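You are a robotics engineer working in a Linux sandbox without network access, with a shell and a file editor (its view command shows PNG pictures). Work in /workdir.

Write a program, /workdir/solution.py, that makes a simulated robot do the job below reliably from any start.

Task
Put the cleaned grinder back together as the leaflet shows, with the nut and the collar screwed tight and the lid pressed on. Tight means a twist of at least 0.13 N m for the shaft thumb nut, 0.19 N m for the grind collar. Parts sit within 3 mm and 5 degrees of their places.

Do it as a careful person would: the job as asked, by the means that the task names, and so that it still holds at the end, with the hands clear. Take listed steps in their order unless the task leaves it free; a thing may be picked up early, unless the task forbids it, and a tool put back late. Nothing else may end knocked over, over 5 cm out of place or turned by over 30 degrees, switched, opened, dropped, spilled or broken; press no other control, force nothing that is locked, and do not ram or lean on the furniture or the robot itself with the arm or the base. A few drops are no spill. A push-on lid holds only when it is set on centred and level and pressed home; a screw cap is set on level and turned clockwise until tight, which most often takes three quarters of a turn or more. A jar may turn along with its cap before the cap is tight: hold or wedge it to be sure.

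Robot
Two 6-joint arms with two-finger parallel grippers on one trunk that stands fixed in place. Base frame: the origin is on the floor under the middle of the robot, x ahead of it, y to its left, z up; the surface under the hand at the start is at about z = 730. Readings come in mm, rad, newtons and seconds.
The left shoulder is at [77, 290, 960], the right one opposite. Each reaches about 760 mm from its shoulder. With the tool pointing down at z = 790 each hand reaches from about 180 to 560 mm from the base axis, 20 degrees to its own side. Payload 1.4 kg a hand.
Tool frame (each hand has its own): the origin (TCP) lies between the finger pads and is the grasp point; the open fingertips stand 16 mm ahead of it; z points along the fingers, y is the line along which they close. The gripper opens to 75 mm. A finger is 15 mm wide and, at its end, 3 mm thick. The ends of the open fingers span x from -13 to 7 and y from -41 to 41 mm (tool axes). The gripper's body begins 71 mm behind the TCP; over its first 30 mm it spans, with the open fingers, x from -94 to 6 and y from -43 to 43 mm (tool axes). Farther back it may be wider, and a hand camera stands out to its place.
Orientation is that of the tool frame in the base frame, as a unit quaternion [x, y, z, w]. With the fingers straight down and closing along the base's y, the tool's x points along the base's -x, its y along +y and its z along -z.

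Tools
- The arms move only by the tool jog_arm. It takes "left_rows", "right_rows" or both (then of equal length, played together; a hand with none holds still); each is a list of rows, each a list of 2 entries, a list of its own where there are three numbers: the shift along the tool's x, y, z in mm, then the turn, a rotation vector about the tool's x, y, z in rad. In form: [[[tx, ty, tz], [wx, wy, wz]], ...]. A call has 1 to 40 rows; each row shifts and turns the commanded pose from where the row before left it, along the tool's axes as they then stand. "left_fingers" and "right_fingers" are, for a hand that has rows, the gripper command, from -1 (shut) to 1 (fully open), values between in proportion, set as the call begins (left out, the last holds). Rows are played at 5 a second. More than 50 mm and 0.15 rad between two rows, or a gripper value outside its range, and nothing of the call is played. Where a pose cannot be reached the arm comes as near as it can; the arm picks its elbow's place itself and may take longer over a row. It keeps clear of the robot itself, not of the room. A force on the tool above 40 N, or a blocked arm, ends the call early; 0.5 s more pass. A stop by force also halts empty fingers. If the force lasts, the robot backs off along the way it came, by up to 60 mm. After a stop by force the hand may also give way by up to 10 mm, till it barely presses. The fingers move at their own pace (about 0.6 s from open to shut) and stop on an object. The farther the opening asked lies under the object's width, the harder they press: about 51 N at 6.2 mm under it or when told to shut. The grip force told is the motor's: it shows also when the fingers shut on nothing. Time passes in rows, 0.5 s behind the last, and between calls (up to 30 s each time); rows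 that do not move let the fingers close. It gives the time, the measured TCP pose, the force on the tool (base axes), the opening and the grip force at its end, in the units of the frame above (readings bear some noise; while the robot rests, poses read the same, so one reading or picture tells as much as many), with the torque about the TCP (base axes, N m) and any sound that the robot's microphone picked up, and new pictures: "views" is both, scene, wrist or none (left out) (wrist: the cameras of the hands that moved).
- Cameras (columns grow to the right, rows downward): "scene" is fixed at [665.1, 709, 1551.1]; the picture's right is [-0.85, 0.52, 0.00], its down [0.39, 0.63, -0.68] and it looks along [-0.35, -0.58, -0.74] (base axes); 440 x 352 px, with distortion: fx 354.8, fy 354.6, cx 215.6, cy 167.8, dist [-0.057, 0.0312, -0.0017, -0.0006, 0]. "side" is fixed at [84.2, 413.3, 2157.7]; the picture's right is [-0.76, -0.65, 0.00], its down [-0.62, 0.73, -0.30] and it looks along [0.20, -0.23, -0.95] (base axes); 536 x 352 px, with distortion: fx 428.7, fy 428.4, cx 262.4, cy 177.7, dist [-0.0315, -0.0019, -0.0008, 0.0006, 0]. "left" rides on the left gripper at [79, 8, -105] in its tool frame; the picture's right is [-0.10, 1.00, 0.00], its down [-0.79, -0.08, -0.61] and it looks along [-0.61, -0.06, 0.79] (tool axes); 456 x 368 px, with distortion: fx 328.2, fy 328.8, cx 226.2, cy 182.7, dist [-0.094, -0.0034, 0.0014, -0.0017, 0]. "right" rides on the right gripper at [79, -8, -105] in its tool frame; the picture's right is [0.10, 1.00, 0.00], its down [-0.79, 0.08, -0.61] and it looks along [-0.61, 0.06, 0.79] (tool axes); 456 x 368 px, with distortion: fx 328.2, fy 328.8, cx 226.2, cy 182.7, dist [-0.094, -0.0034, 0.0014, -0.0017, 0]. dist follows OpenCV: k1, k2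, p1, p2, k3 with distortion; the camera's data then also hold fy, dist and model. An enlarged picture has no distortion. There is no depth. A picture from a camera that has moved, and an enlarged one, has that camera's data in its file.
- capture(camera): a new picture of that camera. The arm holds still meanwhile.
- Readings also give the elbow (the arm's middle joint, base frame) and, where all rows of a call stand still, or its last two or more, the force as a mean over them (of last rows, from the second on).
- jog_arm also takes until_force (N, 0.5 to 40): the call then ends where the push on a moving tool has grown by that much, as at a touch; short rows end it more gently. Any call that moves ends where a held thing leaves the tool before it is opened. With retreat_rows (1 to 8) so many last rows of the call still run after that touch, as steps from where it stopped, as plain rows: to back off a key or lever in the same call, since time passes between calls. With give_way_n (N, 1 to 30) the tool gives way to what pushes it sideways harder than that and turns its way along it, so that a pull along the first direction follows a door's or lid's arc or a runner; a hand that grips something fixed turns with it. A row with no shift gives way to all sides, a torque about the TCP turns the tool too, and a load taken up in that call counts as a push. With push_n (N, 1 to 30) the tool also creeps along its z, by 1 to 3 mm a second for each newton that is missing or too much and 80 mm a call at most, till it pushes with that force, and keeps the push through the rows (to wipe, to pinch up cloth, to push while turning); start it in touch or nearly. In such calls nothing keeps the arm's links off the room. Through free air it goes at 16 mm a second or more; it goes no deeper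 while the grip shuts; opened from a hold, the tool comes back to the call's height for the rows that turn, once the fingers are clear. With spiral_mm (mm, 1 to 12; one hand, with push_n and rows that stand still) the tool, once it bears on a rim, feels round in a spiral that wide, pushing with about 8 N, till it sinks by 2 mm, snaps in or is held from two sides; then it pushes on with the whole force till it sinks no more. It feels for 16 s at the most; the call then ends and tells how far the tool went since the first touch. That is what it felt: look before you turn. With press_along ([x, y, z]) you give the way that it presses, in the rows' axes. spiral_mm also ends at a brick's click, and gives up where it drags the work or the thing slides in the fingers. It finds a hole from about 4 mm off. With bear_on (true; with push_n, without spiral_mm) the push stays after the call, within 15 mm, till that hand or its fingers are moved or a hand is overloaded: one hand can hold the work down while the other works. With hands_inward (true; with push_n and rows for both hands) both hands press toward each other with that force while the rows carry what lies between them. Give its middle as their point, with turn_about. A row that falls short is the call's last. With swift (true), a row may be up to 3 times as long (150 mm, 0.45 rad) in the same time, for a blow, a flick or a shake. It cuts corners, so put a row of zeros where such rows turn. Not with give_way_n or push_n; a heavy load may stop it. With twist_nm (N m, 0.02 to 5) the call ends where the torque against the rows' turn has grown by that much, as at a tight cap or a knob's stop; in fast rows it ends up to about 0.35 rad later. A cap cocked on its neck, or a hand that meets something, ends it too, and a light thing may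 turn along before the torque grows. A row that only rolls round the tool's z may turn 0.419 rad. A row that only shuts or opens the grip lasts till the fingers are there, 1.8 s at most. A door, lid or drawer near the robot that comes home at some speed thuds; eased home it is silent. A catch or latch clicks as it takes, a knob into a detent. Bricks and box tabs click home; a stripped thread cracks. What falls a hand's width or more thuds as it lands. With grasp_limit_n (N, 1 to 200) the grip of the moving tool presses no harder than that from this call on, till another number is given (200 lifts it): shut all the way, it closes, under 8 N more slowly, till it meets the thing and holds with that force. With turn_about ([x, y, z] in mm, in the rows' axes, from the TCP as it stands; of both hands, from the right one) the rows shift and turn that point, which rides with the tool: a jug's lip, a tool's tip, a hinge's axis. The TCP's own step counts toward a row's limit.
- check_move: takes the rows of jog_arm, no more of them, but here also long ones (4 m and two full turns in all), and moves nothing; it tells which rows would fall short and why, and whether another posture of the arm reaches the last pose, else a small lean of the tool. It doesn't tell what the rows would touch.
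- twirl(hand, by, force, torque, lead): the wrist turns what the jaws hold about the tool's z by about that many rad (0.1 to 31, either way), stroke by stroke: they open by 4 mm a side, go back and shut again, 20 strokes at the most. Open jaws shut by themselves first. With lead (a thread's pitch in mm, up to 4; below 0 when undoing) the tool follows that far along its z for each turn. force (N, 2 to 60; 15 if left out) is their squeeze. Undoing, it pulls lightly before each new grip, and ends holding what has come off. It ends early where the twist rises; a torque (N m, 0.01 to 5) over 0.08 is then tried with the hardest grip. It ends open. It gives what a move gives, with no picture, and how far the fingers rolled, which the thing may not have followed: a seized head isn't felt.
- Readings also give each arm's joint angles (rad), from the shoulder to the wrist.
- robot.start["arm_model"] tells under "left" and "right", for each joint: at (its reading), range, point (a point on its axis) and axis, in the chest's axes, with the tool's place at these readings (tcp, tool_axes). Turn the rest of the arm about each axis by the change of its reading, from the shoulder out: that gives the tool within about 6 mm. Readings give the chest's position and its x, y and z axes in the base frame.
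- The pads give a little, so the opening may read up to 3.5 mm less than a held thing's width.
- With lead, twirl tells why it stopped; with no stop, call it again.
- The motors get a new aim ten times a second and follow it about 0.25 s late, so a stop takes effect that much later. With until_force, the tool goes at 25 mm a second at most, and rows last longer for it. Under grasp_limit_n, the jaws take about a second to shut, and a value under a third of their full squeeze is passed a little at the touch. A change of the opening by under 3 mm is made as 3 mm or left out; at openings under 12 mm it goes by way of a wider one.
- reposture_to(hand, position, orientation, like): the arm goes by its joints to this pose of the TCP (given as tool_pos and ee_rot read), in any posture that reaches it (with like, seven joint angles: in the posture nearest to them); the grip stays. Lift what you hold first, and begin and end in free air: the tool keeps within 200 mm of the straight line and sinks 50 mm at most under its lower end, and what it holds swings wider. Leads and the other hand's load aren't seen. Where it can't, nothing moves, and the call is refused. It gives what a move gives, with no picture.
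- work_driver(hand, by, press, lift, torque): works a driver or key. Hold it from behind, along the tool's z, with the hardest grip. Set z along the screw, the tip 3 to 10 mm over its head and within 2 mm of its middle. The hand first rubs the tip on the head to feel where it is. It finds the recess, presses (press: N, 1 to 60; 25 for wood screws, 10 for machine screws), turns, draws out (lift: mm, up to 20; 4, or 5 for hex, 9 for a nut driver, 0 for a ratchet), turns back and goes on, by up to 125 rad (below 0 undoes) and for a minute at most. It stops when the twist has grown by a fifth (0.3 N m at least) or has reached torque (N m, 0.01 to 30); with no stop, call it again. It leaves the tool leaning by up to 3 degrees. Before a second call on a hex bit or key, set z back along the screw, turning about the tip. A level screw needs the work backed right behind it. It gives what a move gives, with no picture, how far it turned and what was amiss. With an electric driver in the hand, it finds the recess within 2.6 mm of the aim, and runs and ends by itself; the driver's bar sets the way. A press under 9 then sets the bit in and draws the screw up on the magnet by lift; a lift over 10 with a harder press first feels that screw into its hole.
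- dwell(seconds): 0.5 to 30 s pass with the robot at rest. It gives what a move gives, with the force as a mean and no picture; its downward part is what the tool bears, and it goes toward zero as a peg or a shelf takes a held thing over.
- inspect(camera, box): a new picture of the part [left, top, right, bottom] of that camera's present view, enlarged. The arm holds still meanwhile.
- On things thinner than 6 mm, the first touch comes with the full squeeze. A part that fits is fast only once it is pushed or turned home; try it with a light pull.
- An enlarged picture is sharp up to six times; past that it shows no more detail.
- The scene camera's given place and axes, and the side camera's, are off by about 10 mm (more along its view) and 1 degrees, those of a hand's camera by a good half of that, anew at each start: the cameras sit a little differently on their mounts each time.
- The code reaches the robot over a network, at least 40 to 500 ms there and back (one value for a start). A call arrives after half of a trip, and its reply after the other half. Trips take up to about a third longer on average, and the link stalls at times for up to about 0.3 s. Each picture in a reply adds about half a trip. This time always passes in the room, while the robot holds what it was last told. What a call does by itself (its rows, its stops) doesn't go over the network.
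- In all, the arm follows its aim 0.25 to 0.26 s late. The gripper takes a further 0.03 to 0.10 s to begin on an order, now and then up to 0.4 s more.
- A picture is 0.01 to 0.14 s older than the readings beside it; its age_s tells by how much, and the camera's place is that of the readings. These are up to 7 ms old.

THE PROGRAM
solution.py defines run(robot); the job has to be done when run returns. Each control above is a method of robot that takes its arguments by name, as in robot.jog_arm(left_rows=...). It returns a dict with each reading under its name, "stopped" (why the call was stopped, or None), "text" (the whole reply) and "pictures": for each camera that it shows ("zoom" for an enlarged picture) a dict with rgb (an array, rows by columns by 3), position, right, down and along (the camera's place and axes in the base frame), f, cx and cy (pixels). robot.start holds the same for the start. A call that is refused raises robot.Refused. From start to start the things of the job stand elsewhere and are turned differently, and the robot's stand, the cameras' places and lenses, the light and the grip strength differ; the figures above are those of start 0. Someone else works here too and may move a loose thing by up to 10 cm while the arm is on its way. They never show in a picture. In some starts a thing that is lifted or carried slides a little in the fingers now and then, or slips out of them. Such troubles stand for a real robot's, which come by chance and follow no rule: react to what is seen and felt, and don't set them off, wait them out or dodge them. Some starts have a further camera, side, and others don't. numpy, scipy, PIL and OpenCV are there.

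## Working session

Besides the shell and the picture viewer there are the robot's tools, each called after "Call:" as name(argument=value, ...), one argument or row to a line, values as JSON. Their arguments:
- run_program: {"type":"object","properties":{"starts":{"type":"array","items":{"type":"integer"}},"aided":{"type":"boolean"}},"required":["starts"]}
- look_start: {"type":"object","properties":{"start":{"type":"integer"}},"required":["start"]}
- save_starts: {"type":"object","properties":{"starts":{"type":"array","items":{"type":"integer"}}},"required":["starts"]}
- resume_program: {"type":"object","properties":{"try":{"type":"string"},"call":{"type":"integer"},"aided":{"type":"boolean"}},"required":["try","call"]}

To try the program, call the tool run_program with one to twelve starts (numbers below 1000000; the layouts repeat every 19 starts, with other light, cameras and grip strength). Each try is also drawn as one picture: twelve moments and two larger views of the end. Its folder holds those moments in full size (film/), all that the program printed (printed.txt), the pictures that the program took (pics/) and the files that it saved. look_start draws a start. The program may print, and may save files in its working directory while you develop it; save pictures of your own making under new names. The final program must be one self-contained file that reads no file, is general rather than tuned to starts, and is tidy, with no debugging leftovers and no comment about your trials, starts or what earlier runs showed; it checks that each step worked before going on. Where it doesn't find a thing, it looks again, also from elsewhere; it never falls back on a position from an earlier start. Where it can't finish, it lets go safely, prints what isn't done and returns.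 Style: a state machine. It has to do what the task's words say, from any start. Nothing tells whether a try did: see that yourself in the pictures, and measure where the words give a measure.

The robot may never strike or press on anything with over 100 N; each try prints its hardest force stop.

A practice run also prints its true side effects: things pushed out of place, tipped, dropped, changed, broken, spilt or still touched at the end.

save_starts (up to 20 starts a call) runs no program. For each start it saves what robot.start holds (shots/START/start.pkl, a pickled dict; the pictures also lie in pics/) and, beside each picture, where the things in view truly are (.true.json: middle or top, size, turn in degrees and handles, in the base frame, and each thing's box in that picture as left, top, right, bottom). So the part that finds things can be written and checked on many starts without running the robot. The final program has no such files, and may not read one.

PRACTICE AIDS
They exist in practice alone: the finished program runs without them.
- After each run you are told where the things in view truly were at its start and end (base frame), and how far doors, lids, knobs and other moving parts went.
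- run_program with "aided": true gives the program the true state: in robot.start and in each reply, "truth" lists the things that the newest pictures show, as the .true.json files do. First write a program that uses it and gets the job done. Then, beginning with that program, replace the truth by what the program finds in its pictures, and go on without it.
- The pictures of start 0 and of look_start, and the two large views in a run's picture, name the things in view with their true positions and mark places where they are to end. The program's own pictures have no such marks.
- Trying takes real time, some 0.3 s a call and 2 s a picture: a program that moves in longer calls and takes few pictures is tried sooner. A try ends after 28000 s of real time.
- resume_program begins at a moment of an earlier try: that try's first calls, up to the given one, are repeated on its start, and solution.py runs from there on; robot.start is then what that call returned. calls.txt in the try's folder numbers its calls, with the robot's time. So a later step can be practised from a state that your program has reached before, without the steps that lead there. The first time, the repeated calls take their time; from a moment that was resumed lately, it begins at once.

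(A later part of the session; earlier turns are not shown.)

```bash
cd /workdir; cat src/d_vision.py src/e_belief.py
```

```text
# ---------------------------------------------------------------- pictures and model fitting

def sample(image, uv):
    """Bilinear samples of an image at points whose last axis is (column, row)."""
    flat = np.ascontiguousarray(uv, np.float32).reshape(-1, 2)
    padded = np.vstack([flat, np.zeros((-len(flat) % 256 + 256, 2), np.float32)]).reshape(-1, 256, 2)
    values = cv2.remap(image, padded, None, cv2.INTER_LINEAR, borderMode=cv2.BORDER_REPLICATE)
    return values.reshape(-1, *image.shape[2:])[:len(flat)].reshape(*uv.shape[:-1], *image.shape[2:])


def camera_frame(picture):
    axes = np.array([picture["right"], picture["down"], picture["along"]]).T
    return pose(Rotation.from_matrix(axes).as_matrix(), picture["position"])


class View:
    """An undistorted picture with its camera's pose: x to the right, y down, z along the view."""

    BINS = 8

    def __init__(self, picture, frame=None):
        self.rgb, self.f = picture["rgb"], picture["f"]
        self.middle = np.array([picture["cx"], picture["cy"]])
        if picture.get("dist") is not None:
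            lens, plain = (np.array([(self.f, 0, self.middle[0]), (0, fy, self.middle[1]), (0, 0, 1)])
                           for fy in (picture.get("fy", self.f), self.f))
            self.rgb = cv2.undistort(self.rgb, lens, np.array(picture["dist"], float), None, plain)
        self.told = camera_frame(picture)
        self.frame = self.told if frame is None else frame
        self.size = np.array(self.rgb.shape[1::-1])
        self.tone = cv2.GaussianBlur(np.log(self.rgb.astype(np.float32) + 30) * 100, (0, 0), 0.7)
        self.covers = []
        self.responses = {}

    @property
    def eye(self):
        return self.frame[:3, 3]

    def project(self, points):
        local = apply(inverse(self.frame), points)
        return self.middle + self.f * local[..., :2] / np.maximum(local[..., 2:], 1e-3)

    def ray(self, uv):
        flat = (np.asarray(uv, float) - self.middle) / self.f
        return unit(np.concatenate([flat, np.ones_like(flat[..., :1])], -1) @ self.frame[:3, :3].T)

    def ground(self, uv, z):
        ray = self.ray(uv)
        return self.eye + ray * ((z - self.eye[2]) / ray[..., 2:])

    def holds(self, uv, border=2):
        return ((uv >= border) & (uv <= self.size - 1 - border)).all(axis=-1)

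    def scale(self, point):
        """Pixels to the millimetre at a point."""
        return self.f / max((point - self.eye) @ self.frame[:3, 2], 1.0)

    def covered(self, points, covers=()):
        """Which points lie behind the things given as (shape, pose, margin)."""
        hidden = np.zeros(len(points), bool)
        for shape, frame, margin in [*self.covers, *covers]:
            back = inverse(frame)
            hidden[~hidden] = shape.hides(apply(back, points[~hidden]), apply(back, self.eye), margin)
        return hidden

    def normals(self, points, tangents):
        uv = self.project(points)
        along = self.project(points + 0.05 * tangents) - uv
        return uv, unit(along)[:, ::-1] * (1, -1), np.linalg.norm(along, axis=1) / 0.05

    def edges(self, shape, frame, covers=(), border=2):
        """The shape's edges that show, in its own frame."""
        eye = apply(inverse(frame), self.eye)
        points, tangents = shape.edges_from(eye)
        placed = apply(frame, points)
        uv, _, stretch = self.normals(placed, tangents @ frame[:3, :3].T)
        keep = self.holds(uv, border) & (stretch > 0.3 * self.scale(frame[:3, 3]))
        keep[keep] = ~shape.hides(points[keep], eye)
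        keep[keep] = ~self.covered(placed[keep], covers)
        return points[keep], tangents[keep]

    def response(self, shrink):
        """For each direction, how much edge there is at or next to each pixel of the shrunk picture."""
        if shrink not in self.responses:
            tone = cv2.GaussianBlur(self.tone, (0, 0), 0.3 + 0.25 * shrink)
            dx, dy = (cv2.Sobel(tone, cv2.CV_32F, *order, scale=1 / 8) for order in ((1, 0), (0, 1)))
            xx, yy, xy = (dx * dx).mean(axis=2), (dy * dy).mean(axis=2), (dx * dy).mean(axis=2)
            strength = np.sqrt(xx + yy)
            angle = 0.5 * np.arctan2(2 * xy, xx - yy)
            grid = np.stack(np.meshgrid(*map(np.arange, self.size)), -1)
            across = np.stack([np.cos(angle), np.sin(angle)], -1)
            crest = (strength >= sample(strength, grid + across)) & (strength >= sample(strength, grid - across))
            strength = crest * strength ** 2 / (strength ** 2 + 2.5 ** 2)
            maps = []
            for k in range(self.BINS):
                layer = strength * np.maximum(np.cos(2 * angle - 2 * math.pi * k / self.BINS), 0) ** 3
                layer = cv2.dilate(layer.astype(np.float32), np.ones((shrink | 1, shrink | 1)))[::shrink, ::shrink]
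                layer = np.maximum(layer, 0.7 * cv2.dilate(layer, np.ones((3, 3))))
                maps.append(layer - 0.6 * cv2.blur(layer, (13, 13)))
            self.responses[shrink] = np.array(maps)
        return self.responses[shrink]

    def slide(self, points, tangents, reach, shrink=2):
        """Score of edges for each shift in the picture of up to `reach` pixels, and the shifts."""
        maps = self.response(shrink)
        r = max(1, round(reach / shrink))
        uv, normal, _ = self.normals(points, tangents)
        bins = np.round(np.arctan2(normal[:, 1], normal[:, 0]) / math.pi * self.BINS).astype(int) % self.BINS
        total = np.zeros((2 * r + 1, 2 * r + 1), np.float32)
        for (u, v), k in zip(np.round(uv / shrink).astype(int).tolist(), bins.tolist()):
            left, top = max(u - r, 0), max(v - r, 0)
            patch = maps[k, top:max(v + r + 1, 0), left:max(u + r + 1, 0)]
            total[top - v + r:top - v + r + patch.shape[0], left - u + r:left - u + r + patch.shape[1]] += patch
        return total / max(len(uv), 12), np.arange(-r, r + 1) * shrink

    def crests(self, uv, normal, reach):
        """Offsets along the normals at which the colour changes most, and how clear each is."""
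        steps = np.arange(-reach - 1.5, reach + 2)
        tangent = normal[:, ::-1] * (1, -1)
        grid = (uv[:, None, None] + steps[:, None, None] * normal[:, None, None]
                + np.array([-1.5, 0, 1.5])[:, None] * tangent[:, None, None])
        profile = sample(self.tone, grid).mean(axis=2)
        slope = np.sqrt((np.diff(profile, axis=1) ** 2).mean(axis=2))
        before, here, after = slope[:, :-2], slope[:, 1:-1], slope[:, 2:]
        crest = (here > before) & (here >= after)
        offsets = steps[1:-2] + 0.5 + 0.5 * (before - after) / np.minimum(before - 2 * here + after, -1e-6) * crest
        return offsets, crest * here ** 2 / (here ** 2 + 3.0 ** 2)


def match(view, points, tangents, width):
    """For each edge point: its normal in the picture, the offset to the likeliest crest, and its weight."""
    uv, normal, _ = view.normals(points, tangents)
    offsets, clear = view.crests(uv, normal, math.ceil(2.5 * width))
    weights = clear * np.exp(-0.5 * (offsets / width) ** 2)
    best = weights.argmax(axis=1)
    rows = np.arange(len(uv))
    return normal, offsets[rows, best], weights[rows, best] * view.holds(uv)


class Fit:
    """A shape's pose as fitted to a picture; `info` is what the picture alone tells about it."""

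    def __init__(self, frame, score, count, info):
        self.frame, self.score, self.count, self.info = frame, score, count, info


def refine(view, shape, frame, spread, prior=None, covers=(), widths=(4, 2.5, 1.6, 1.1)):
    """Fit a shape's pose to the edges in a picture.

    The pose is drawn toward `prior`, with the given spreads of its six freedoms (or their information matrix).
    """
    prior = frame if prior is None else prior
    spread = np.asarray(spread, float)
    stiffness = np.diag(spread ** -2.0) if spread.ndim == 1 else spread
    info = np.zeros((6, 6))
    for stage, width in enumerate(widths):
        if stage in (0, len(widths) - 2):
            points, tangents = view.edges(shape, frame, covers)
            if len(points) < 8:
                return Fit(frame, 0.0, len(points), info)
        for _ in range(3):
            placed = apply(frame, points)
            normal, offset, weight = match(view, placed, tangents @ frame[:3, :3].T, width)
            local = apply(inverse(view.frame), placed)
            pull = np.c_[normal, -(normal * local[:, :2]).sum(axis=1) / local[:, 2]] * (view.f / local[:, 2:])
            pull = pull @ view.frame[:3, :3].T @ frame[:3, :3]
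            jacobian = np.c_[pull, np.cross(points, pull)]
            weight = weight * min(1, 60 / len(points)) / max(0.6 * width, 0.8) ** 2
            info = jacobian.T @ (jacobian * weight[:, None])
            off = inverse(prior) @ frame
            step = np.linalg.solve(info + stiffness,
                                   jacobian.T @ (weight * offset) - stiffness @ np.r_[off[:3, 3], rotvec(off)])
            frame = frame @ twist(step)
    score = match(view, apply(frame, points), tangents @ frame[:3, :3].T, widths[-1])[2].mean()
    return Fit(frame, float(score), len(points), info)


def search(view, shape, guesses, reach, covers=(), keep=3, level=False):
    """The likeliest poses among guesses that may each be off by `reach` mm across the view.

    With `level` they are moved in their own height, else at their distance from the camera.
    """
    found = []
    for frame in guesses:
        points, tangents = view.edges(shape, frame, covers, border=-1000)
        if len(points) < 8:
            continue
        every = max(1, len(points) // 160)
        points, tangents = apply(frame, points[::every]), tangents[::every] @ frame[:3, :3].T
        middle = points.mean(axis=0)
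        scale = view.scale(middle)
        total, shifts = view.slide(points, tangents, reach * scale, int(np.clip(round(0.7 * scale), 1, 3)))
        rows, columns = np.nonzero(total == cv2.dilate(total, np.ones((7, 7))))
        for i in np.argsort(-total[rows, columns])[:keep]:
            uv = view.project(middle) + (shifts[columns[i]], shifts[rows[i]])
            ray = view.ray(uv)
            if level:
                place = view.ground(uv, middle[2])
            else:
                place = view.eye + ray * view.f / scale / (ray @ view.frame[:3, 2])
            found.append((float(total[rows[i], columns[i]]), shift(*(place - middle)) @ frame))
    return [frame for _, frame in sorted(found, key=lambda item: -item[0])[:keep]]


def variants(shape, cov, centre):
    """Small turns about a point that cover the doubt about a shape's rotation."""
    step = np.clip(4 / norm((shape.high - shape.low)[:2]), 0.06, 0.14)
    span = min(2.2 * math.sqrt(cov[5, 5]), shape.period / 2)
    turns = [np.outer(np.arange(-(span // step), span // step + 1) * step, UP)]
    values, axes = np.linalg.eigh(cov[3:5, 3:5])
    for value, axis in zip(values, axes.T):
        count = 2.2 * math.sqrt(max(value, 0)) // 0.18
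        turns.append(np.outer(np.arange(-count, count + 1) * 0.18, np.r_[axis, 0]))
    return [shift(*centre) @ spin(*(a + b)) @ spin(*yaw) @ shift(*-centre) for yaw, a, b in itertools.product(*turns)]


# ---------------------------------------------------------------- what is known, and how well

def adjoint(frame):
    """Takes a small shift and turn in a frame's own axes to those of the frame that it is given in."""
    turn, place = frame[:3, :3], frame[:3, 3]
    result = np.zeros((6, 6))
    result[:3, :3] = result[3:, 3:] = turn
    result[:3, 3:] = np.cross(place, turn.T).T
    return result


def untwist(frame):
    return np.r_[frame[:3, 3], rotvec(frame)]


def variance(spread, pivot=None):
    """Covariance from spreads; those of a pose may be given for turns about a pivot."""
    cov = np.diag(np.square(np.asarray(spread, float)))
    return cov if pivot is None else adjoint(shift(*pivot)) @ cov @ adjoint(shift(*pivot)).T


class Belief:
    """One Kalman filter over the errors of both arms and cameras and the poses of all things."""

    def __init__(self):
        self.mean, self.cov = np.zeros(0), np.zeros((0, 0))

    def add(self, mean, spread):
        span = slice(len(self.mean), len(self.mean) + len(mean))
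        self.mean, self.cov = np.r_[self.mean, mean], linalg.block_diag(self.cov, variance(spread))
        return span

    def rewrite(self, span, jacobian, noise):
        """The errors in a span become this mix of the present ones, with some fresh noise."""
        cross = jacobian @ self.cov
        own = cross @ jacobian.T + noise
        self.cov[span], self.cov[:, span] = cross, cross.T
        self.cov[span, span] = own

    def fade(self, span, kept, spread):
        """A drifting error keeps only a share of itself."""
        self.mean[span] *= kept
        self.rewrite(span, kept * np.eye(len(self.mean))[span], (1 - kept ** 2) * variance(spread))

    def constrain(self, jacobian, miss, spread):
        """Learn that a mix of the errors should grow by `miss`."""
        cross = jacobian @ self.cov
        gain = np.linalg.solve(cross @ jacobian.T + variance(spread), cross).T
        self.mean = self.mean + gain @ miss
        self.cov = self.cov - gain @ cross

    def doubt(self, thing, origin):
        """Covariance of one pose as seen from another."""
        jacobian = thing.jacobian_from(origin)
        return jacobian @ self.cov @ jacobian.T

    def observe(self, thing, camera, seen, info, noise):
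        """Take in a pose, seen from a camera, that was fitted under this filter's own prediction plus `noise`."""
        start = self.mean.copy()
        for _ in range(3):
            jacobian = thing.jacobian_from(camera)
            cross = jacobian @ self.cov
            total = cross @ jacobian.T + noise
            miss = untwist(inverse(thing.frame) @ camera.frame @ seen) + jacobian @ (self.mean - start)
            self.mean = start + cross.T @ np.linalg.solve(total, miss)
        cov = self.cov - cross.T @ np.linalg.solve(np.eye(6) + info @ total, info) @ cross
        self.cov = (cov + cov.T) / 2


class Thing:
    """Something with an uncertain pose, in the room or fixed to a holder."""

    def __init__(self, belief, kind, local, spread, holder=None):
        self.belief, self.kind, self.anchor, self.holder = belief, kind, local, holder
        self.span = belief.add(np.zeros(6), spread)

    @property
    def shape(self):
        return SHAPES[self.kind]

    @property
    def local(self):
        return self.anchor @ twist(self.belief.mean[self.span])

    @property
    def frame(self):
        return self.holder.frame @ self.local if self.holder else self.local

    @property
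    def middle(self):
        return apply(self.frame, (self.shape.low + self.shape.high) / 2)

    def jacobian(self):
        """How the pose, in its own axes, depends on the filter's errors."""
        result = np.eye(len(self.belief.mean))[self.span]
        return result + adjoint(inverse(self.local)) @ self.holder.jacobian() if self.holder else result

    def jacobian_from(self, origin):
        if origin is None:
            return self.jacobian()
        return self.jacobian() - adjoint(inverse(self.frame) @ origin.frame) @ origin.jacobian()

    def put(self, frame, spread, holder=None):
        """Forget the old pose for this one."""
        self.holder, self.anchor = holder, inverse(holder.frame) @ frame if holder else frame
        self.belief.mean[self.span] = 0
        self.belief.rewrite(self.span, np.zeros((6, len(self.belief.mean))), variance(spread))

    def hand_over(self, holder, spread, pivot=None):
        """From now on it is fixed to another holder; it may have shifted by `spread` meanwhile."""
        frame, jacobian = self.frame, self.jacobian_from(holder)
        self.holder, self.anchor = holder, inverse(holder.frame) @ frame if holder else frame
        self.belief.mean[self.span] = 0
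        self.belief.rewrite(self.span, jacobian, variance(spread, pivot))

    def loosen(self, spread, pivot=None):
        self.hand_over(self.holder, spread, pivot)
```

```bash
cd /workdir; cat src/f_arm.py src/g_room.py
```

```text
# ---------------------------------------------------------------- the arms

class Setback(Exception):
    """A step did not work out; the state machine decides what to do next."""


def probes(shape):
    """Points on a shape's edges, as balls without size."""
    points = shape.points[::max(1, len(shape.points) // 150)]
    return np.c_[points, np.zeros(len(points))]


def moved(frame, balls):
    return np.c_[apply(frame, balls[:, :3]), balls[:, 3]]


class Arm:
    """One arm: where its hand truly is, and how it is moved.

    `q` are the joint angles as read.  The errors between them and the true pose are the stand's
    shift and turn, an offset for each joint, the sag of four joints, and a drift for the rest.
    """

    DRIFT = np.array([0.8, 0.8, 0.8, 0.002, 0.002, 0.002])
    ERRORS = np.r_[8, 8, 5, 0.015, 0.015, 0.01, 0.002, 0.01, 0.01, 0.05, 0.05, 0.05, 5e-4, 5e-4, 0.005, 0.006, DRIFT]
    SAG = (0.0006, 0.0003, 0.006, 0.015)
    MASSES = np.array([1.47, 0.98, 0.47, 0.4, 0.7])
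    LAG = np.array([2, 4, 5, 3, 3, 3]) * 1e-3
    WIND_UP = np.array([24, 48, 36, 36, 36, 36]) * 1e-3
    GIRTH = [45] * 10 + [55, 48]
    RUN_UP = 22.0

    def __init__(self, robot, side, belief):
        self.robot, self.side, self.belief = robot, side, belief
        self.chain = Chain(robot.start["arm_model"][side], np.round(robot.start["chest position"]))
        self.span = belief.add(np.r_[np.zeros(12), self.SAG, np.zeros(6)], self.ERRORS)
        self.told = self.aim = self.told_in(robot.start)
        self.adrift, self.load, self.play, self.bias = False, None, 0.0, np.zeros(3)
        self.read(robot.start)
        belief.constrain(self.jacobian()[:3], apply(inverse(self.frame), self.told[:3, 3]), [5] * 3)
        outward = np.sign(self.chain.base[1])
        self.home = hand_down(self.chain.base * (1, 1, 0) + (300, 130 * outward, 1000), 0.4 * outward, 15 * DEG)
        self.lens = robot.start["pictures"][side]
        mount = inverse(self.told) @ camera_frame(self.lens)
        self.camera = Thing(belief, "camera", mount, (3.6, 3.6, 7.7, 0.007, 0.007, 0.007), self)
        self.fingers = Thing(belief, "fingers", np.eye(4), (0.1, 0.1, 0.1, 0.002, 0.002, 0.002), self)

    def told_in(self, reply):
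        return pose(Rotation.from_quat(reply[f"{self.side}_ee_rot"]).as_matrix(), reply[f"{self.side}_tool_pos"])

    def read(self, reply):
        self.angles = reply[f"{self.side}_joint angles"]
        self.gap = float(reply[f"{self.side}_finger_gap"])
        self.torque = np.array(reply[f"{self.side}_wrist_torque"])
        self.note(self.told_in(reply))

    def note(self, told):
        distance, angle = gap_between(self.told, told)
        if distance + 250 * angle > 0.3:
            self.belief.fade(slice(self.span.stop - 6, self.span.stop),
                             math.exp(-(distance + 250 * angle + 2) / 120), self.DRIFT)
        self.told = told
        self.q, aimed = self.chain.solve(told), self.chain.solve(self.aim)
        if self.q is None:
            self.q = np.array(self.angles)[Chain.JOINTS]
        if aimed is not None and not self.adrift:
            self.play = -0.002 * np.clip((aimed[0] - self.q[0]) / 0.003, -1, 1)

    # The error model

    def weights(self, q):
        """Torques of gravity on the four joints that sag."""
        points, axes, tool = self.chain.links(q)
        wrist = apply(tool, self.chain.wrist)
        centres = np.array([(points[1] + points[2]) / 2, 0.55 * points[2] + 0.45 * points[3],
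                            (points[3] + wrist) / 2, wrist, apply(tool, (-44, 0, -100))])
        arms = [self.MASSES[j - 1:] @ (centres[j - 1:] - points[j]) for j in range(1, 5)]
        return (np.cross(arms, -9.81e-3 * UP) * axes[1:5]).sum(axis=1)

    def bend(self, q):
        errors = self.belief.mean[self.span]
        return errors[6:12] + np.r_[self.play, errors[12:16] * self.weights(q), 0]

    def ends(self):
        """The errors before and behind the joints, as poses."""
        errors, base = self.belief.mean[self.span], self.chain.base
        return shift(*base) @ twist(errors[:6]) @ shift(*-base), twist(errors[16:])

    def frame_at(self, q):
        stand, drift = self.ends()
        return stand @ self.chain.forward(q + self.bend(q)) @ drift

    @property
    def frame(self):
        return self.frame_at(self.q)

    def joints_for(self, frame):
        """The readings at which the hand truly has this pose; None out of reach."""
        stand, drift = self.ends()
        true = self.chain.solve(inverse(stand) @ frame @ inverse(drift))
        return None if true is None else true - self.bend(true - self.belief.mean[self.span][6:12])

    def jacobian(self):
        points, axes, tool = self.chain.links(self.q + self.bend(self.q))
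        joints = adjoint(inverse(tool)) @ np.c_[np.cross(points, axes), axes].T
        result = np.zeros((6, len(self.belief.mean)))
        result[:, self.span] = np.c_[adjoint(inverse(tool) @ shift(*self.chain.base)), joints,
                                     joints[:, 1:5] * self.weights(self.q), np.eye(6)]
        return result

    def balls(self, q, gap=None, frame=None):
        """The arm as balls (x, y, z, radius): coarse and as read, or, given a gap, with the true hand in detail."""
        points, _, tool = self.chain.links(q)
        frame = tool if gap is None else frame
        links = np.vstack([np.linspace(points[1], points[2], 6), np.linspace(points[2], points[3], 6)[1:], points[4]])
        hand = COARSE_HAND if gap is None else hand_balls(round(gap))
        return np.vstack([np.c_[links, self.GIRTH], moved(frame, hand)])

    def load_balls(self):
        return moved(self.load.local, probes(self.load.shape)) if self.load else None

    # Moving

    def rows(self, aims):
        """Rows of jog_arm through these commanded poses, and the pose after each."""
        rows, poses = [], [self.aim]
        for aim in aims:
            start = poses[-1]
            distance, angle = gap_between(start, aim)
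            count = max(1, math.ceil(distance / 48), math.ceil(angle / 0.145))
            for k in range(count):
                poses.append(between(start, aim, (k + 1) / count))
                step = untwist(inverse(poses[-2]) @ poses[-1])
                rows.append([step[:3].tolist(), step[3:].tolist()])
        return rows, poses[1:]

    def jog(self, aims, gap=None, **options):
        """Play commanded poses.  Returns the last reply; `adrift` tells that the aim is no longer known."""
        rows, poses = self.rows(aims)
        if gap is not None:
            options[f"{self.side}_fingers"] = float(np.clip(gap / 37.5 - 1, -1, 1))
        for i in range(0, len(rows), 40):
            reply = self.robot.jog_arm(**{f"{self.side}_rows": rows[i:i + 40]}, **options)
            cut_short = bool(reply["stopped"]) or "out of reach" in reply["text"]
            self.aim = poses[:i + 40][-1]
            self.adrift = self.adrift or cut_short or "push_n" in options
            self.read(reply)
            if cut_short or "push_n" in options:
                self.aim = self.told
                break
        return reply

    def follow(self, path, gap=None, **options):
        """Play joint angles; a move that is cut short is a setback."""
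        reply = self.jog([self.chain.forward(q) for q in path], gap, **options)
        if reply["stopped"] or "out of reach" in reply["text"]:
            raise Setback(f"the {self.side} arm was stopped: {reply['stopped'] or 'out of reach'}")

    def paced(self, path):
        """A closely spaced path thinned to rows as long as allowed, slowing toward both ends."""
        path = np.vstack([self.q, path])
        poses = [self.chain.forward(q) for q in path]
        lengths = np.cumsum([0] + [max(np.divide(gap_between(a, b), (46, 0.14))) for a, b in zip(poses, poses[1:])])
        marks = np.cumsum(np.r_[0.5, np.ones(math.ceil(lengths[-1] + 0.1) - 1), 0.4, 0.15, 0])
        return np.array([np.interp(marks * lengths[-1] / marks[-1], lengths, joint) for joint in path.T]).T

    def objection(self, path):
        """Why the robot would not go through these joint angles; empty if it would."""
        poses = [self.aim] + [self.chain.forward(q) for q in path[::math.ceil(len(path) / 40)]]
        steps = [untwist(inverse(a) @ b) for a, b in zip(poses, poses[1:])]
        try:
            reply = self.robot.check_move(**{f"{self.side}_rows": [[s[:3].tolist(), s[3:].tolist()] for s in steps]})
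        except self.robot.Refused:
            return ""
        return reply.get(f"{self.side} hand would fall short") or ""

    def regain(self):
        """In free air: make the present pose the commanded one."""
        if self.adrift:
            self.aim = self.told
            try:
                self.read(self.robot.reposture_to(
                    hand=self.side, position=self.told[:3, 3].tolist(), like=list(self.angles),
                    orientation=Rotation.from_matrix(self.told[:3, :3]).as_quat().tolist()))
                self.adrift = False
            except self.robot.Refused:
                pass

    def grip(self, gap, force=200):
        self.jog([self.aim], gap, grasp_limit_n=force)

    def line(self, goal, way, heights):
        """Joint angles for poses that lie back from a goal by these heights."""
        path = [self.joints_for(shift(*(np.asarray(way) * height)) @ goal) for height in heights]
        if min(self.chain.slack(q) for q in path) < 0:
            raise Setback(f"the {self.side} arm cannot reach there")

    def glide(self, goal, way, **options):
        """Come in to a pose against the direction `way`, with each joint turning one way so that its lag repeats.

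        What the hand misses by is made up for in the next glide.
        """
        shares = np.array([0.5, 1, 1, 0.7, 0.4, 0.15, 0, 0, 0])
        path = self.line(shift(*self.bias) @ goal, way, self.RUN_UP * np.array([0.7, 1, 1, 0.85, 0.7, 0.5, 0.3, 0.12, 0]))
        signs = np.where(path[-1] - path[1] > -2e-3, 1, -1)
        extra = signs * np.maximum(self.WIND_UP - signs * (path[-1] - path[1]), 0)
        back = (self.frame[:3, 3] - goal[:3, 3]) @ way
        out = self.line(goal, way, np.arange(back + 8, 6, 8)) if back < -2 else []
        self.follow([*out, *(path - shares[:, None] * extra + signs * self.LAG)], **options)
        self.bias = self.bias + 0.8 * np.clip(goal[:3, 3] - self.frame[:3, 3], -4, 4)

    def advance(self, goal, step=3.0, **options):
        """Go straight on to a pose near by, keeping the lag that the joints have."""
        count = math.ceil(gap_between(self.frame, goal)[0] / step)
        offset = goal[:3, 3] - self.frame[:3, 3]
        path = self.line(self.frame, offset, np.arange(count + 1) / count)
        self.follow(path[1:] - path[0] + self.chain.solve(self.aim), **options)

    def line_up(self, goal, way, height, within, look=lambda: None, **options):
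        """Come to rest at a height over goal(), at most `within` to its side, with the joints ready to go on."""
        for _ in range(5):
            self.glide(shift(*(height * way)) @ goal(), way, **options)
            look()
            if norm(np.cross(goal()[:3, 3] - self.frame[:3, 3], way)) < within:
                break
            within *= 1.15

    def slide(self, offset, step=10.0, gap=None, **options):
        """Move straight by an offset in the base frame."""
        count = math.ceil(norm(offset) / step)
        path = self.line(self.frame, offset, np.arange(1, count + 1) / count)
        self.follow(path + self.LAG * np.clip((path[-1] - self.q) / 0.01, -1, 1), gap, **options)

    def wiggle(self, goal, radius):
        """Lean toward a goal while circling ever wider about its upright, and come back to it."""
        shares = np.r_[np.linspace(0.3, 1, 18), np.linspace(1, 0, 9), 0]
        angles = np.arange(len(shares)) * 0.8
        offsets = radius * shares[:, None] * np.c_[np.cos(angles), np.sin(angles), 0 * angles]
        self.follow([self.line(goal, offset, [1])[0] for offset in offsets])


# ---------------------------------------------------------------- keeping clear

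class Room:
    """What one arm has to keep clear of: the table, the things, the robot's trunk and the other arm."""

    MARGIN = 14.0

    def __init__(self, arm, placed, other=None):
        """`placed` are (shape, pose) pairs, `other` the balls of the other arm."""
        self.arm, self.other = arm, other
        self.solids = [(shape, inverse(frame)) for shape, frame in placed]
        self.centres = np.array([apply(frame, (shape.low + shape.high) / 2) for shape, frame in placed]).reshape(-1, 3)
        self.radii = np.array([norm(shape.high - shape.low) / 2 for shape, _ in placed])

    def around(self, balls, cap=MARGIN):
        """The least distance from the balls to the table and the things."""
        least = min(cap, (balls[:, 2] - balls[:, 3]).min() - TABLE)
        apart = cdist(self.centres, balls[:, :3]) - balls[:, 3] - self.radii[:, None]
        for i in np.nonzero((apart < least).any(axis=1))[0]:
            (shape, back), near = self.solids[i], balls[apart[i] < max(least, 0)]
            if len(near):
                distance = shape.distance(apply(back, near[:, :3]), max(least, 0) + near[:, 3].max() + 1)
                least = min(least, (distance - near[:, 3]).min())
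        return float(least)

    def from_robot(self, q):
        """The least distance from the robot's stand and from the other arm."""
        balls = self.arm.balls(q)[6:]
        least = (SHAPES["trunk"].distance(balls[:, :3], 120) - balls[:, 3]).min() + 6
        if self.other is not None:
            least = min(least, (cdist(balls[:, :3], self.other[:, :3]) - balls[:, 3:] - self.other[:, 3]).min())
        return float(least)

    def clearance(self, q, gap, load=None, cap=MARGIN, frame=None):
        """The room round the arm at these joint angles; `load` are the balls of what it holds."""
        frame = self.arm.frame_at(q) if frame is None else frame
        balls = self.arm.balls(q, gap, frame)
        if load is not None:
            balls = np.vstack([balls, moved(frame, load)])
        return min(self.around(balls, cap), self.from_robot(q))

    def at(self, frame, gap, load=None, cap=MARGIN, slack=0.04):
        """The room round the arm with the hand at a pose; far below zero out of reach."""
        q = self.arm.joints_for(frame)
        return self.clearance(q, gap, load, cap, frame) if self.arm.chain.slack(q) > slack else -100.0

    def routes(self, goal, gap, load=None):
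        """Clear ways from where the arm is to a goal, as closely spaced joint angles; the plainest first."""
        chain, start = self.arm.chain, self.arm.q
        ends = [(chain.forward(q)[:3, 3], self.clearance(q, gap, load)) for q in (start, goal)]

        def steps(a, b):
            return np.linspace(a, b, 2 + int(np.abs((b - a) * (30, 30, 25, 17, 14, 10)).max()))[1:]

        def free(q):
            place = chain.forward(q)[:3, 3]
            need = min([self.MARGIN] + [room + 0.15 * norm(place - end) for end, room in ends]) - 1.5
            return chain.slack(q) > 0 and self.clearance(q, gap, load) >= need

        def raised(q, by):
            if not by:
                return q
            tool = chain.forward(q)
            inward = unit(np.r_[(chain.base - tool[:3, 3])[:2], 0])
            tries = [chain.solve(shift(*(by * (UP + k * inward))) @ tool) for k in (0, 0.4, 0.8)]
            return next((q for q in tries if chain.slack(q) > 0.02), q - by / 450 * np.array([0, 1, 0, 0, 0, 0]))

        rises = sorted(itertools.product((0, 40, 90, 150, 220, 290), repeat=2), key=sum)
        ways = itertools.chain(
            ([raised(start, a), raised(goal, b)] for a, b in rises),
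            ([raised(start, a), raised((start + goal) / 2, 150) + RANDOM.normal(0, 0.3, 6), raised(goal, b)]
             for a, b in RANDOM.choice((0, 40, 90, 150), (80, 2))))
        tested = {}
        for way in ways:
            legs = [(a, b) for a, b in zip([start, *way], [*way, goal]) if a is not b]
            for a, b in legs:
                key = a.tobytes() + b.tobytes()
                if key not in tested:
                    tested[key] = all(free(q) for q in RANDOM.permutation(steps(a, b)))
                if not tested[key]:
                    break
            else:
                yield np.vstack([steps(a, b) for a, b in legs])
```

```bash
cd /workdir; cat src/h_bench.py src/i_skills.py
```

```text
# ---------------------------------------------------------------- the bench: looking and travelling

class Bench:
    """Both arms, the things on the table, and what the hand cameras tell about them."""

    SHARPEST = 6.5

    def __init__(self, robot):
        self.robot, self.belief = robot, Belief()
        self.arms = [Arm(robot, side, self.belief) for side in ("left", "right")]
        self.things = []
        for arm in self.arms:
            self.calibrate(arm, robot.start["pictures"][arm.side])

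    def other(self, arm):
        return self.arms[1 - self.arms.index(arm)]

    def add(self, kind, frame, spread):
        self.things.append(Thing(self.belief, kind, frame, spread))
        return self.things[-1]

    def room(self, arm, skip=(), also=(), alone=False):
        other = self.other(arm)
        placed = [(thing.shape, thing.frame) for thing in self.things if thing is not arm.load and thing not in skip]
        return Room(arm, placed + list(also), None if alone else other.balls(other.q))

    def go(self, arm, frame, gap=None):
        """Bring the hand to a pose through free air.  Tells whether there was a way."""
        arm.regain()
        goal, room = arm.joints_for(frame), self.room(arm)
        if arm.chain.slack(goal) < 0:
            raise Setback(f"the {arm.side} arm cannot reach there")
        for path in itertools.islice(room.routes(goal, max(gap or 0, arm.gap), arm.load_balls()), 0, 24, 3):
            path = arm.paced(path)
            if min(room.from_robot(q) for q in path) > 32 or not arm.objection(path):
                arm.bias = np.zeros(3)
                arm.follow(path, gap)
                return True
        return False

    def park(self, arm):
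        return gap_between(arm.frame, arm.home)[0] > 30 and self.go(arm, arm.home)

    def travel(self, arm, frame, gap=None):
        """Bring the hand to a pose; the other arm makes way if it has to."""
        goal = arm.joints_for(frame)
        if goal is not None and self.room(arm).from_robot(goal) < min(30, self.room(arm, alone=True).from_robot(goal)):
            self.park(self.other(arm))
        if not (self.go(arm, frame, gap) or self.park(self.other(arm)) and self.go(arm, frame, gap)):
            raise Setback(f"no clear way for the {arm.side} arm")

    # Pictures

    def snap(self, arm, points=None, spare=0.0):
        """A picture from a hand, enlarged so that it just holds these points with some millimetres to spare."""
        lens = arm.lens
        size, middle = np.array(lens["rgb"].shape[1::-1]), np.array([lens["cx"], lens["cy"]])
        box = np.r_[0, 0, size]
        if points is not None:
            local = apply(inverse(arm.camera.frame), points)
            depth = max(float(np.median(local[:, 2])), 50.0)
            flat = np.clip(local[:, :2] / np.maximum(local[:, 2:], 20), -0.8, 0.8)
            uv = middle + lens["f"] * flat * (1 + lens["dist"][0] * (flat ** 2).sum(axis=1, keepdims=True))
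            low, high = uv.min(axis=0) - spare * lens["f"] / depth, uv.max(axis=0) + spare * lens["f"] / depth
            low, high = np.clip(low, 0, size), np.clip(high, 0, size)
            half = size / 2 * min(1, max(((high - low) / size).max(), lens["f"] / depth / self.SHARPEST, 1 / 6))
            centre = np.clip((low + high) / 2, half, size - half)
            box = np.r_[centre - half, centre + half]
        picture = self.robot.inspect(camera=arm.side, box=np.round(box).astype(int).tolist())["pictures"]["zoom"]
        arm.note(camera_frame(picture) @ inverse(arm.camera.anchor))
        return View(picture, arm.camera.frame)

    def covers(self, but=None, hands=None):
        """What may hide a thing, as (shape, pose, margin)."""
        things = [(thing.shape, thing.frame, 0.3) for thing in self.things if thing is not but and thing.kind != "board"]
        hands = [(hand_shape(round(arm.gap)), arm.frame, 0.8) for arm in (self.arms if hands is None else hands)]
        return things + hands + [(SHAPES["trunk"], np.eye(4), 2.0)]

    def fit(self, view, camera, thing, shape=None, covers=None, least=0.45):
        """Find a thing near where it is expected and take that in.  Returns the fit, or None."""
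        view.frame = camera.frame
        shape, frame = shape or thing.shape, thing.frame
        covers = self.covers(thing) if covers is None else covers
        points = view.edges(shape, frame, covers)[0]
        if len(points) < 12:
            return None
        centre, size = points.mean(axis=0), 2 * norm(points.std(axis=0))
        ray = centre - apply(inverse(frame), view.eye)
        noise = variance([0.1] * 3 + [0.001 + 0.25 / size] * 3, centre)
        noise[:3, :3] += np.outer(ray, ray) * (0.003 if thing.kind in ("body", "fingers") else 0.008 + 0.2 / size) ** 2
        cov = self.belief.doubt(thing, camera) + noise
        there = adjoint(shift(*-centre))[:3]
        there, ray = there @ cov @ there.T, unit(ray)
        across = np.eye(3) - np.outer(ray, ray)
        reach, depth = 3 * math.sqrt(np.linalg.eigvalsh(across @ there @ across)[-1]), math.sqrt(ray @ there @ ray)
        depths = (0, -1.3 * depth, 1.3 * depth) if depth * size * view.scale(frame[:3, 3]) ** 2 > 4 * view.f else (0,)
        guesses = [frame @ shift(*(ray * d)) @ turn for d in depths
                   for turn in variants(shape, cov, centre * (0, 0, 1) if shape.period < TURN else centre)]
        starts = [frame]
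        if reach * view.scale(apply(frame, centre)) > 4 or len(guesses) > 1:
            guesses = [guesses[i] for i in RANDOM.permutation(len(guesses))[:150]]
            starts += search(view, shape, guesses, reach, covers, keep=3 + len(guesses) // 15)
        stiffness = np.linalg.inv(cov)
        fits = [refine(view, shape, start, stiffness, frame, covers) for start in starts]
        misses = [untwist(inverse(frame) @ fit.frame) for fit in fits]
        merits = [fit.score - 0.004 * miss @ stiffness @ miss for fit, miss in zip(fits, misses)]
        best = fits[int(np.argmax(merits))]
        if max(merits) < least:
            return None
        self.belief.observe(thing, camera, inverse(view.frame) @ best.frame, best.info, noise)
        return best

    def calibrate(self, arm, picture):
        """Learn where the camera sits from the fingers that it sees."""
        return self.fit(View(picture), arm.camera, arm.fingers, hand_shape(round(arm.gap, 1)), ())

    def sight(self, arm, things, points=None, spare=6.0):
        """Look at things, and tell for each whether it was found."""
        if points is None:
            points = np.vstack([apply(thing.frame, thing.shape.points) for thing in things])
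        spread = max(math.sqrt(np.diag(self.belief.doubt(thing, arm.camera))[:3].max()) for thing in things)
        view = self.snap(arm, points, spare + 2.5 * spread)
        return [self.fit(view, arm.camera, thing) for thing in things]

    def showing(self, points, eye, but=None, hands=()):
        """The share of these points that no thing and none of these hands hides from a place."""
        hidden = np.zeros(len(points), bool)
        for shape, frame, margin in self.covers(but, hands):
            back = inverse(frame)
            hidden[~hidden] = shape.hides(apply(back, points[~hidden]), apply(back, eye), margin)
        return 1 - hidden.mean()

    def in_sight(self, arm, thing):
        """Whether enough of a thing should show to a hand's camera."""
        points = apply(thing.frame, probes(thing.shape)[::3, :3])
        local = apply(inverse(arm.camera.frame), points)
        inside = (np.abs(local[:, :2]) < local[:, 2:] * (0.66, 0.53)).all(axis=1)
        return inside.mean() > 0.5 and inside.mean() * self.showing(points[inside], arm.camera.frame[:3, 3], thing, self.arms) > 0.35

    def viewpoint(self, arm, point, distances, merit, pitches=(15, 0, 30, 42, -15), apart=24):
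        """The best clear pose with the camera on a point, a little below the fingertips; merit(eye) is 0 to 1."""
        room, radial = self.room(arm), heading(point - arm.chain.base)
        choices = sorted((0.12 * i + 0.04 * k + 0.1 * abs(yaw), distance, pitch, radial + yaw)
                         for i, distance in enumerate(distances) for k, pitch in enumerate(pitches)
                         for yaw in np.arange(-90, 91, 15) * DEG)
        best, most = None, -0.3
        for cost, distance, pitch, yaw in choices:
            if 1 - cost <= most:
                break
            frame = hand_down(point, yaw, pitch * DEG) @ shift(*-apply(arm.camera.local, distance * unit((0, -0.2, 1))))
            if room.at(frame, arm.gap, arm.load_balls(), 25) >= 24 and room.from_robot(arm.joints_for(frame)) > apart:
                worth = merit(apply(frame, arm.camera.local[:3, 3]))
                if worth > 0.2 and worth - cost > most:
                    best, most = frame, worth - cost
        return best

    def visit(self, arm, thing, distances=(190, 250, 330)):
        """Go where a thing shows well, and look at it."""
        points = apply(thing.frame, probes(thing.shape)[::4, :3])
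        frame = self.viewpoint(arm, thing.middle, distances, lambda eye: self.showing(points, eye, thing))
        if frame is None:
            return None
        self.travel(arm, frame)
        return self.sight(arm, [thing])[0]


# ---------------------------------------------------------------- taking and seating parts

@dataclass
class Recipe:
    """How a part is held and where it belongs, in the grinder body's frame."""

    width: float
    pads: tuple
    seat: tuple
    guide: float
    drop: float = 1.0
    force: float = 200
    turns: int = 24


RECIPES = {
    "cup": Recipe(53, (48, 52), (89.9, 0, 24), 3, force=25),
    "chute": Recipe(21.5, (33, 30, 36), (84.7, 0, 89.4), 14, turns=1),
    "sweeper": Recipe(17.2, (9.6, 10.4, 11.2), (0, 0, 130), 44, 15),
    "cone": Recipe(30, (6, 8, 10), (0, 0, 142), 32, 10),
    "spacer": Recipe(16, (2.5, 4, 5), (0, 0, 159), 15, 6),
    "nut": Recipe(18, (7, 9), (0, 0, 163), 11),
    "spring": Recipe(9, (11, 12.5), (35, 0, 130), 8.7, 4, 20),
    "carrier": Recipe(58, (20, 21.5), (0, 0, 134.8), 15.2, 4, turns=3),
    "ring": Recipe(47, (17.5, 19), (0, 0, 141.7), 17.1, 7),
    "collar": Recipe(55.4, (36, 40), (0, 0, 130), 29),
    "guard": Recipe(12.4, (22, 26), (0, 0, 158), 17, 5),
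    "hopper": Recipe(57, (26, 30), (0, 0, 168), 7),
    "bellows": Recipe(56, (26, 30), (0, 0, 198), 6, force=10),
    "lid": Recipe(57, (12.5, 14), (0, 0, 229), 7),
}
CHUTE_GRIP = -14.0


class Lost(Setback):
    """A thing is not where it was."""

    def __init__(self, thing):
        super().__init__(f"the {thing.kind} is not where it was")
        self.thing = thing


@dataclass
class Grasp:
    """A way to take a part: the hand's pose in the part's frame, and how far the fingers open for it."""

    arm: Arm
    local: np.ndarray
    opening: float
    cost: float


def way_out(frame):
    """The direction nearest to straight up in which open fingers leave what is between them."""
    return unit(UP - frame[2, 1] * frame[:3, 1])


class Fitter(Bench):
    """The hands' skills."""

    HOVER = 45.0

    def seats(self, part):
        """The poses, in the body's frame, in which a part is in its place."""
        recipe = RECIPES[part.kind]
        places = [recipe.seat]
        if part.kind == "spring":
            places = [apply(spin(z=slot), recipe.seat) for slot in SLOTS]
            others = [thing.local[:3, 3] for thing in self.things if thing.holder is self.body and thing is not part]
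            places = [place for place in places if all(norm(place - other) > 10 for other in others)]
        first = SLOTS[0] if part.kind == "carrier" else 0
        return [shift(*place) @ spin(z=first + k * TURN / recipe.turns) for place in places for k in range(recipe.turns)]

    def best_seat(self, arm, part, local, room):
        """For a hand that holds a part so: (cost, seat, height of letting go), or None."""
        recipe, body = RECIPES[part.kind], self.body.frame
        choices = []
        for seat in self.seats(part):
            q = arm.joints_for(body @ seat @ local)
            if arm.chain.slack(q) > 0.05:
                choices.append((0.5 * abs(q[5]) + 0.5 * abs(q[4] - math.pi / 2), len(choices), seat))
        best = None
        for cost, _, seat in sorted(choices):
            if best and cost > best[0] - 0.3:
                break
            for drop in np.arange(0, recipe.drop + 0.1, max(1, recipe.drop / 4)):
                heights = (drop, drop + 8, recipe.guide + 4)
                space = min(room.at(body @ seat @ shift(z=h) @ local, recipe.width + 5, cap=3) for h in heights)
                if space < -recipe.drop:
                    break
                total = cost + 0.3 * (3 - space) + 0.05 * drop
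                if space > 0.7 and (not best or total < best[0]):
                    if room.at(body @ seat @ shift(z=recipe.guide + 8 + arm.RUN_UP) @ local, recipe.width + 5) > 7:
                        best = total, seat, drop
                if space >= 3:
                    break
        return best

    def grasps(self, arm, part):
        """Ways of taking a part that the arm can reach, as (cost, key, pose in the part's frame), cheapest first."""
        recipe, frame, found = RECIPES[part.kind], part.frame, []
        along = CHUTE_GRIP if part.kind == "chute" else 0
        yaws = (0, math.pi) if part.kind == "chute" else np.arange(24) * TURN / 24
        for (k, pad), yaw, pitch in itertools.product(enumerate(recipe.pads), yaws, range(-45, 70, 5)):
            local = hand_down((along, 0, pad), yaw, pitch * DEG) @ shift(*-PAD)
            if (frame @ local)[2, 2] < -0.45:
                q = arm.joints_for(frame @ local)
                slack = arm.chain.slack(q)
                if slack > 0.05:
                    cost = 0.5 * k + abs(pitch - 15) / 25 + 0.3 * abs(q[5]) + 4 * max(0, 0.2 - slack)
                    found.append((cost, (pad, pitch, round(wrap(yaw, TURN / recipe.turns), 2)), local))
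        return sorted(found, key=lambda item: item[0])

    def permitted(self, room, goal):
        """Near its stand the robot itself is asked whether the hand may come down to a pose."""
        path = room.arm.line(goal, way_out(goal), (self.HOVER, 20, -2))
        return min(map(room.from_robot, path)) > 22 or "robot's body" not in room.arm.objection(path)

    def plan_grasp(self, part, arms, onward):
        """The best way to take a part; onward(arm, local) is the cost of what follows, None if it cannot be done."""
        recipe, frame, best = RECIPES[part.kind], part.frame, None
        for arm in arms:
            room, costs = self.room(arm, alone=True), {}
            for cost, key, local in self.grasps(arm, part):
                if best and cost > best.cost - 0.5:
                    break
                if key in costs and costs[key] is None:
                    continue
                goal = frame @ local
                for extra, spare in ((0, 14), (0.5, 7)):
                    opening = min(75, recipe.width + spare)
                    space = room.at(goal, opening, cap=4)
                    if space > 0.5:
                        space = min(space, *(room.at(shift(*(h * way_out(goal))) @ goal, opening, cap=4)
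                                             for h in (10, 25, self.HOVER, self.HOVER + 10)))
                    if space > 0.5:
                        if key not in costs:
                            costs[key] = onward(arm, local)
                        if costs[key] is not None:
                            total = cost + extra + 0.25 * (4 - space) + costs[key]
                            if (not best or total < best.cost) and self.permitted(room, goal):
                                best = Grasp(arm, local, opening, total)
                    if space > 1.5 or space < -6:
                        break
        return best

    def plan_for_seat(self, part, arms=None):
        rooms = {arm: self.room(arm, [part], alone=True) for arm in self.arms}

        def onward(arm, local):
            best = self.best_seat(arm, part, local, rooms[arm])
            return best and best[0]

        return self.plan_grasp(part, arms or self.arms, onward)

    def take(self, part, plan):
        """Pick a part up from where it lies; plan(arms) gives the grasp.  Returns the arm that holds it."""
        recipe, grasp = RECIPES[part.kind], plan(self.arms)
        for look in range(3):
            if not grasp:
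                raise Setback(f"no way to take the {part.kind}")
            arm, goal = grasp.arm, part.frame @ grasp.local
            hover = shift(*(self.HOVER * way_out(goal))) @ goal
            distance, angle = gap_between(arm.frame, hover)
            if look and distance < 12 and angle < 0.1:
                break
            self.travel(arm, hover, grasp.opening)
            if self.in_sight(arm, part) and not self.sight(arm, [part])[0]:
                raise Lost(part)
            grasp = plan([arm])
        goal = part.frame @ grasp.local
        way = way_out(goal)
        clear = (apply(part.frame, part.shape.points) @ way).max() - apply(goal, PAD) @ way + 9
        arm.line_up(lambda: part.frame @ grasp.local, way, clear, 0.7 + 0.02 * recipe.width,
                    lambda: recipe.width < 25 and self.in_sight(arm, part) and self.sight(arm, [part]), gap=grasp.opening)
        arm.advance(part.frame @ grasp.local, 4)
        arm.grip(0, recipe.force)
        if abs(arm.gap - recipe.width + 1) > 4:
            raise Setback(f"the fingers missed the {part.kind}")
        self.hold(arm, part)
        arm.slide(30 * way)
        return arm

    def hold(self, arm, part):
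        """The fingers have shut on a part: it has come to their middle."""
        arm.load = part
        pad = apply(inverse(part.frame) @ arm.frame, PAD)
        axis = np.array([CHUTE_GRIP if part.kind == "chute" else 0, 0, pad[2]])
        tipped = angle_between(part.frame[:3, 2], UP) > 0.1
        part.hand_over(arm, (0.4, 0.4, 0.3, 0.03, 0.03, 0.06) * np.array(3 if tipped else 1), axis)
        across = np.r_[part.local[1, :3], 0, 0, 0]
        self.belief.rewrite(part.span, np.eye(len(self.belief.mean))[part.span], 9 * np.outer(across, across))
        jacobian = np.array([part.local[1, :3] @ adjoint(shift(*-axis))[:3], np.r_[0, 0, 0, np.cross(UP, across[:3])]])
        self.belief.constrain(jacobian @ part.jacobian_from(arm), -np.array([apply(part.local, axis)[1], part.local[1, 2]]),
                              (0.2, 0.02))

    def see_held(self, arm, part):
        """Look at a held part and the body; it is sought more widely if it has slid in the fingers."""
        if not self.compare(arm, part):
            part.loosen((2.5, 2.5, 3, 0.2, 0.2, 0.3), apply(inverse(part.local), PAD))
            if not self.compare(arm, part):
                raise Setback(f"the {part.kind} is not in the fingers as it was")

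    def post_watcher(self, arm, part):
        """Bring the other hand's camera where it sees a held part from the side.  Returns that arm, or None."""
        watcher, middle = self.other(arm), part.middle
        points = apply(part.frame, probes(part.shape)[::3, :3])

        def merit(eye):
            angle = angle_between(eye - middle, arm.camera.frame[:3, 3] - middle)
            return min(1, 1.3 * self.showing(points, eye, part, [arm])) * min(1, math.sin(angle) / 0.75)

        local = apply(inverse(watcher.camera.frame), middle)
        if (150 < local[2] < 340 and angle_between(local, (0, -0.2, 1)) < 0.25 and merit(watcher.camera.frame[:3, 3]) > 0.7
                and self.room(watcher).from_robot(watcher.q) > 30):
            return watcher
        frame = self.viewpoint(watcher, middle, (250, 300, 350), merit, (25, 35, 12, 45), 45)
        return watcher if frame is not None and self.go(watcher, frame, 75) else None

    def compare(self, arm, part):
        """Look at a part and the body in one picture.  Tells whether the part was found."""
        seat = apply(self.body.frame, RECIPES[part.kind].seat if part.kind in ("cup", "chute") else (0, 0, 135))
        around = seat + 42 * np.array([(1, 0, 0), (-1, 0, 0), (0, 1, 0), (0, -1, 0), (0, 0, -0.4)])
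        return self.sight(arm, [self.body, part], np.vstack([apply(part.frame, part.shape.points), around]), 3)[1]

    def offset(self, part, seat):
        """A part's place relative to a seat, and its tilt."""
        relative = inverse(self.body.frame @ seat) @ part.frame
        return relative[:3, 3], angle_between(relative[:3, 2], UP)

    def insert(self, arm, part, depth=None):
        """Bring a held part down into its place, or only by `depth` into it.  Returns the seat."""
        recipe, clear = RECIPES[part.kind], RECIPES[part.kind].guide + 3
        way = self.body.frame[:3, 2]

        def goal():
            return self.body.frame @ seat @ inverse(part.local)

        for look in range(3):
            best = self.best_seat(arm, part, inverse(part.local), self.room(arm, alone=True))
            if not best:
                raise Setback(f"the {part.kind} cannot be seated as it is held")
            _, seat, drop = best
            hover = shift(*((clear + arm.RUN_UP) * way)) @ goal()
            distance, angle = gap_between(arm.frame, hover)
            if look and distance < 12 and angle < 0.1:
                break
            self.travel(arm, hover)
            self.see_held(arm, part)
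        watcher = self.post_watcher(arm, part)
        entry = recipe.guide - (depth or 6)
        inside = max(entry + 2.5, 1.2)
        for _ in range(4):
            arm.line_up(goal, way, clear, 0.45, lambda: [self.compare(camera, part) for camera in (arm, watcher) if camera])
            arm.advance(shift(*(entry * way)) @ goal(), 2)
            if self.offset(part, seat)[0][2] > inside:
                arm.wiggle(shift(*(entry * way)) @ goal(), 4)
            if self.offset(part, seat)[0][2] <= inside:
                if not depth and entry > drop:
                    arm.advance(shift(*((drop - 1) * way)) @ goal(), 4)
                return seat
            part.loosen((0.5, 0.5, 1, 0.04, 0.04, 0.03), apply(inverse(part.local), PAD))
        raise Setback(f"the {part.kind} does not go in")

    def let_go(self, arm, part, way, rise):
        arm.grip(RECIPES[part.kind].width + 7)
        arm.load = None
        arm.slide(rise * way)
```

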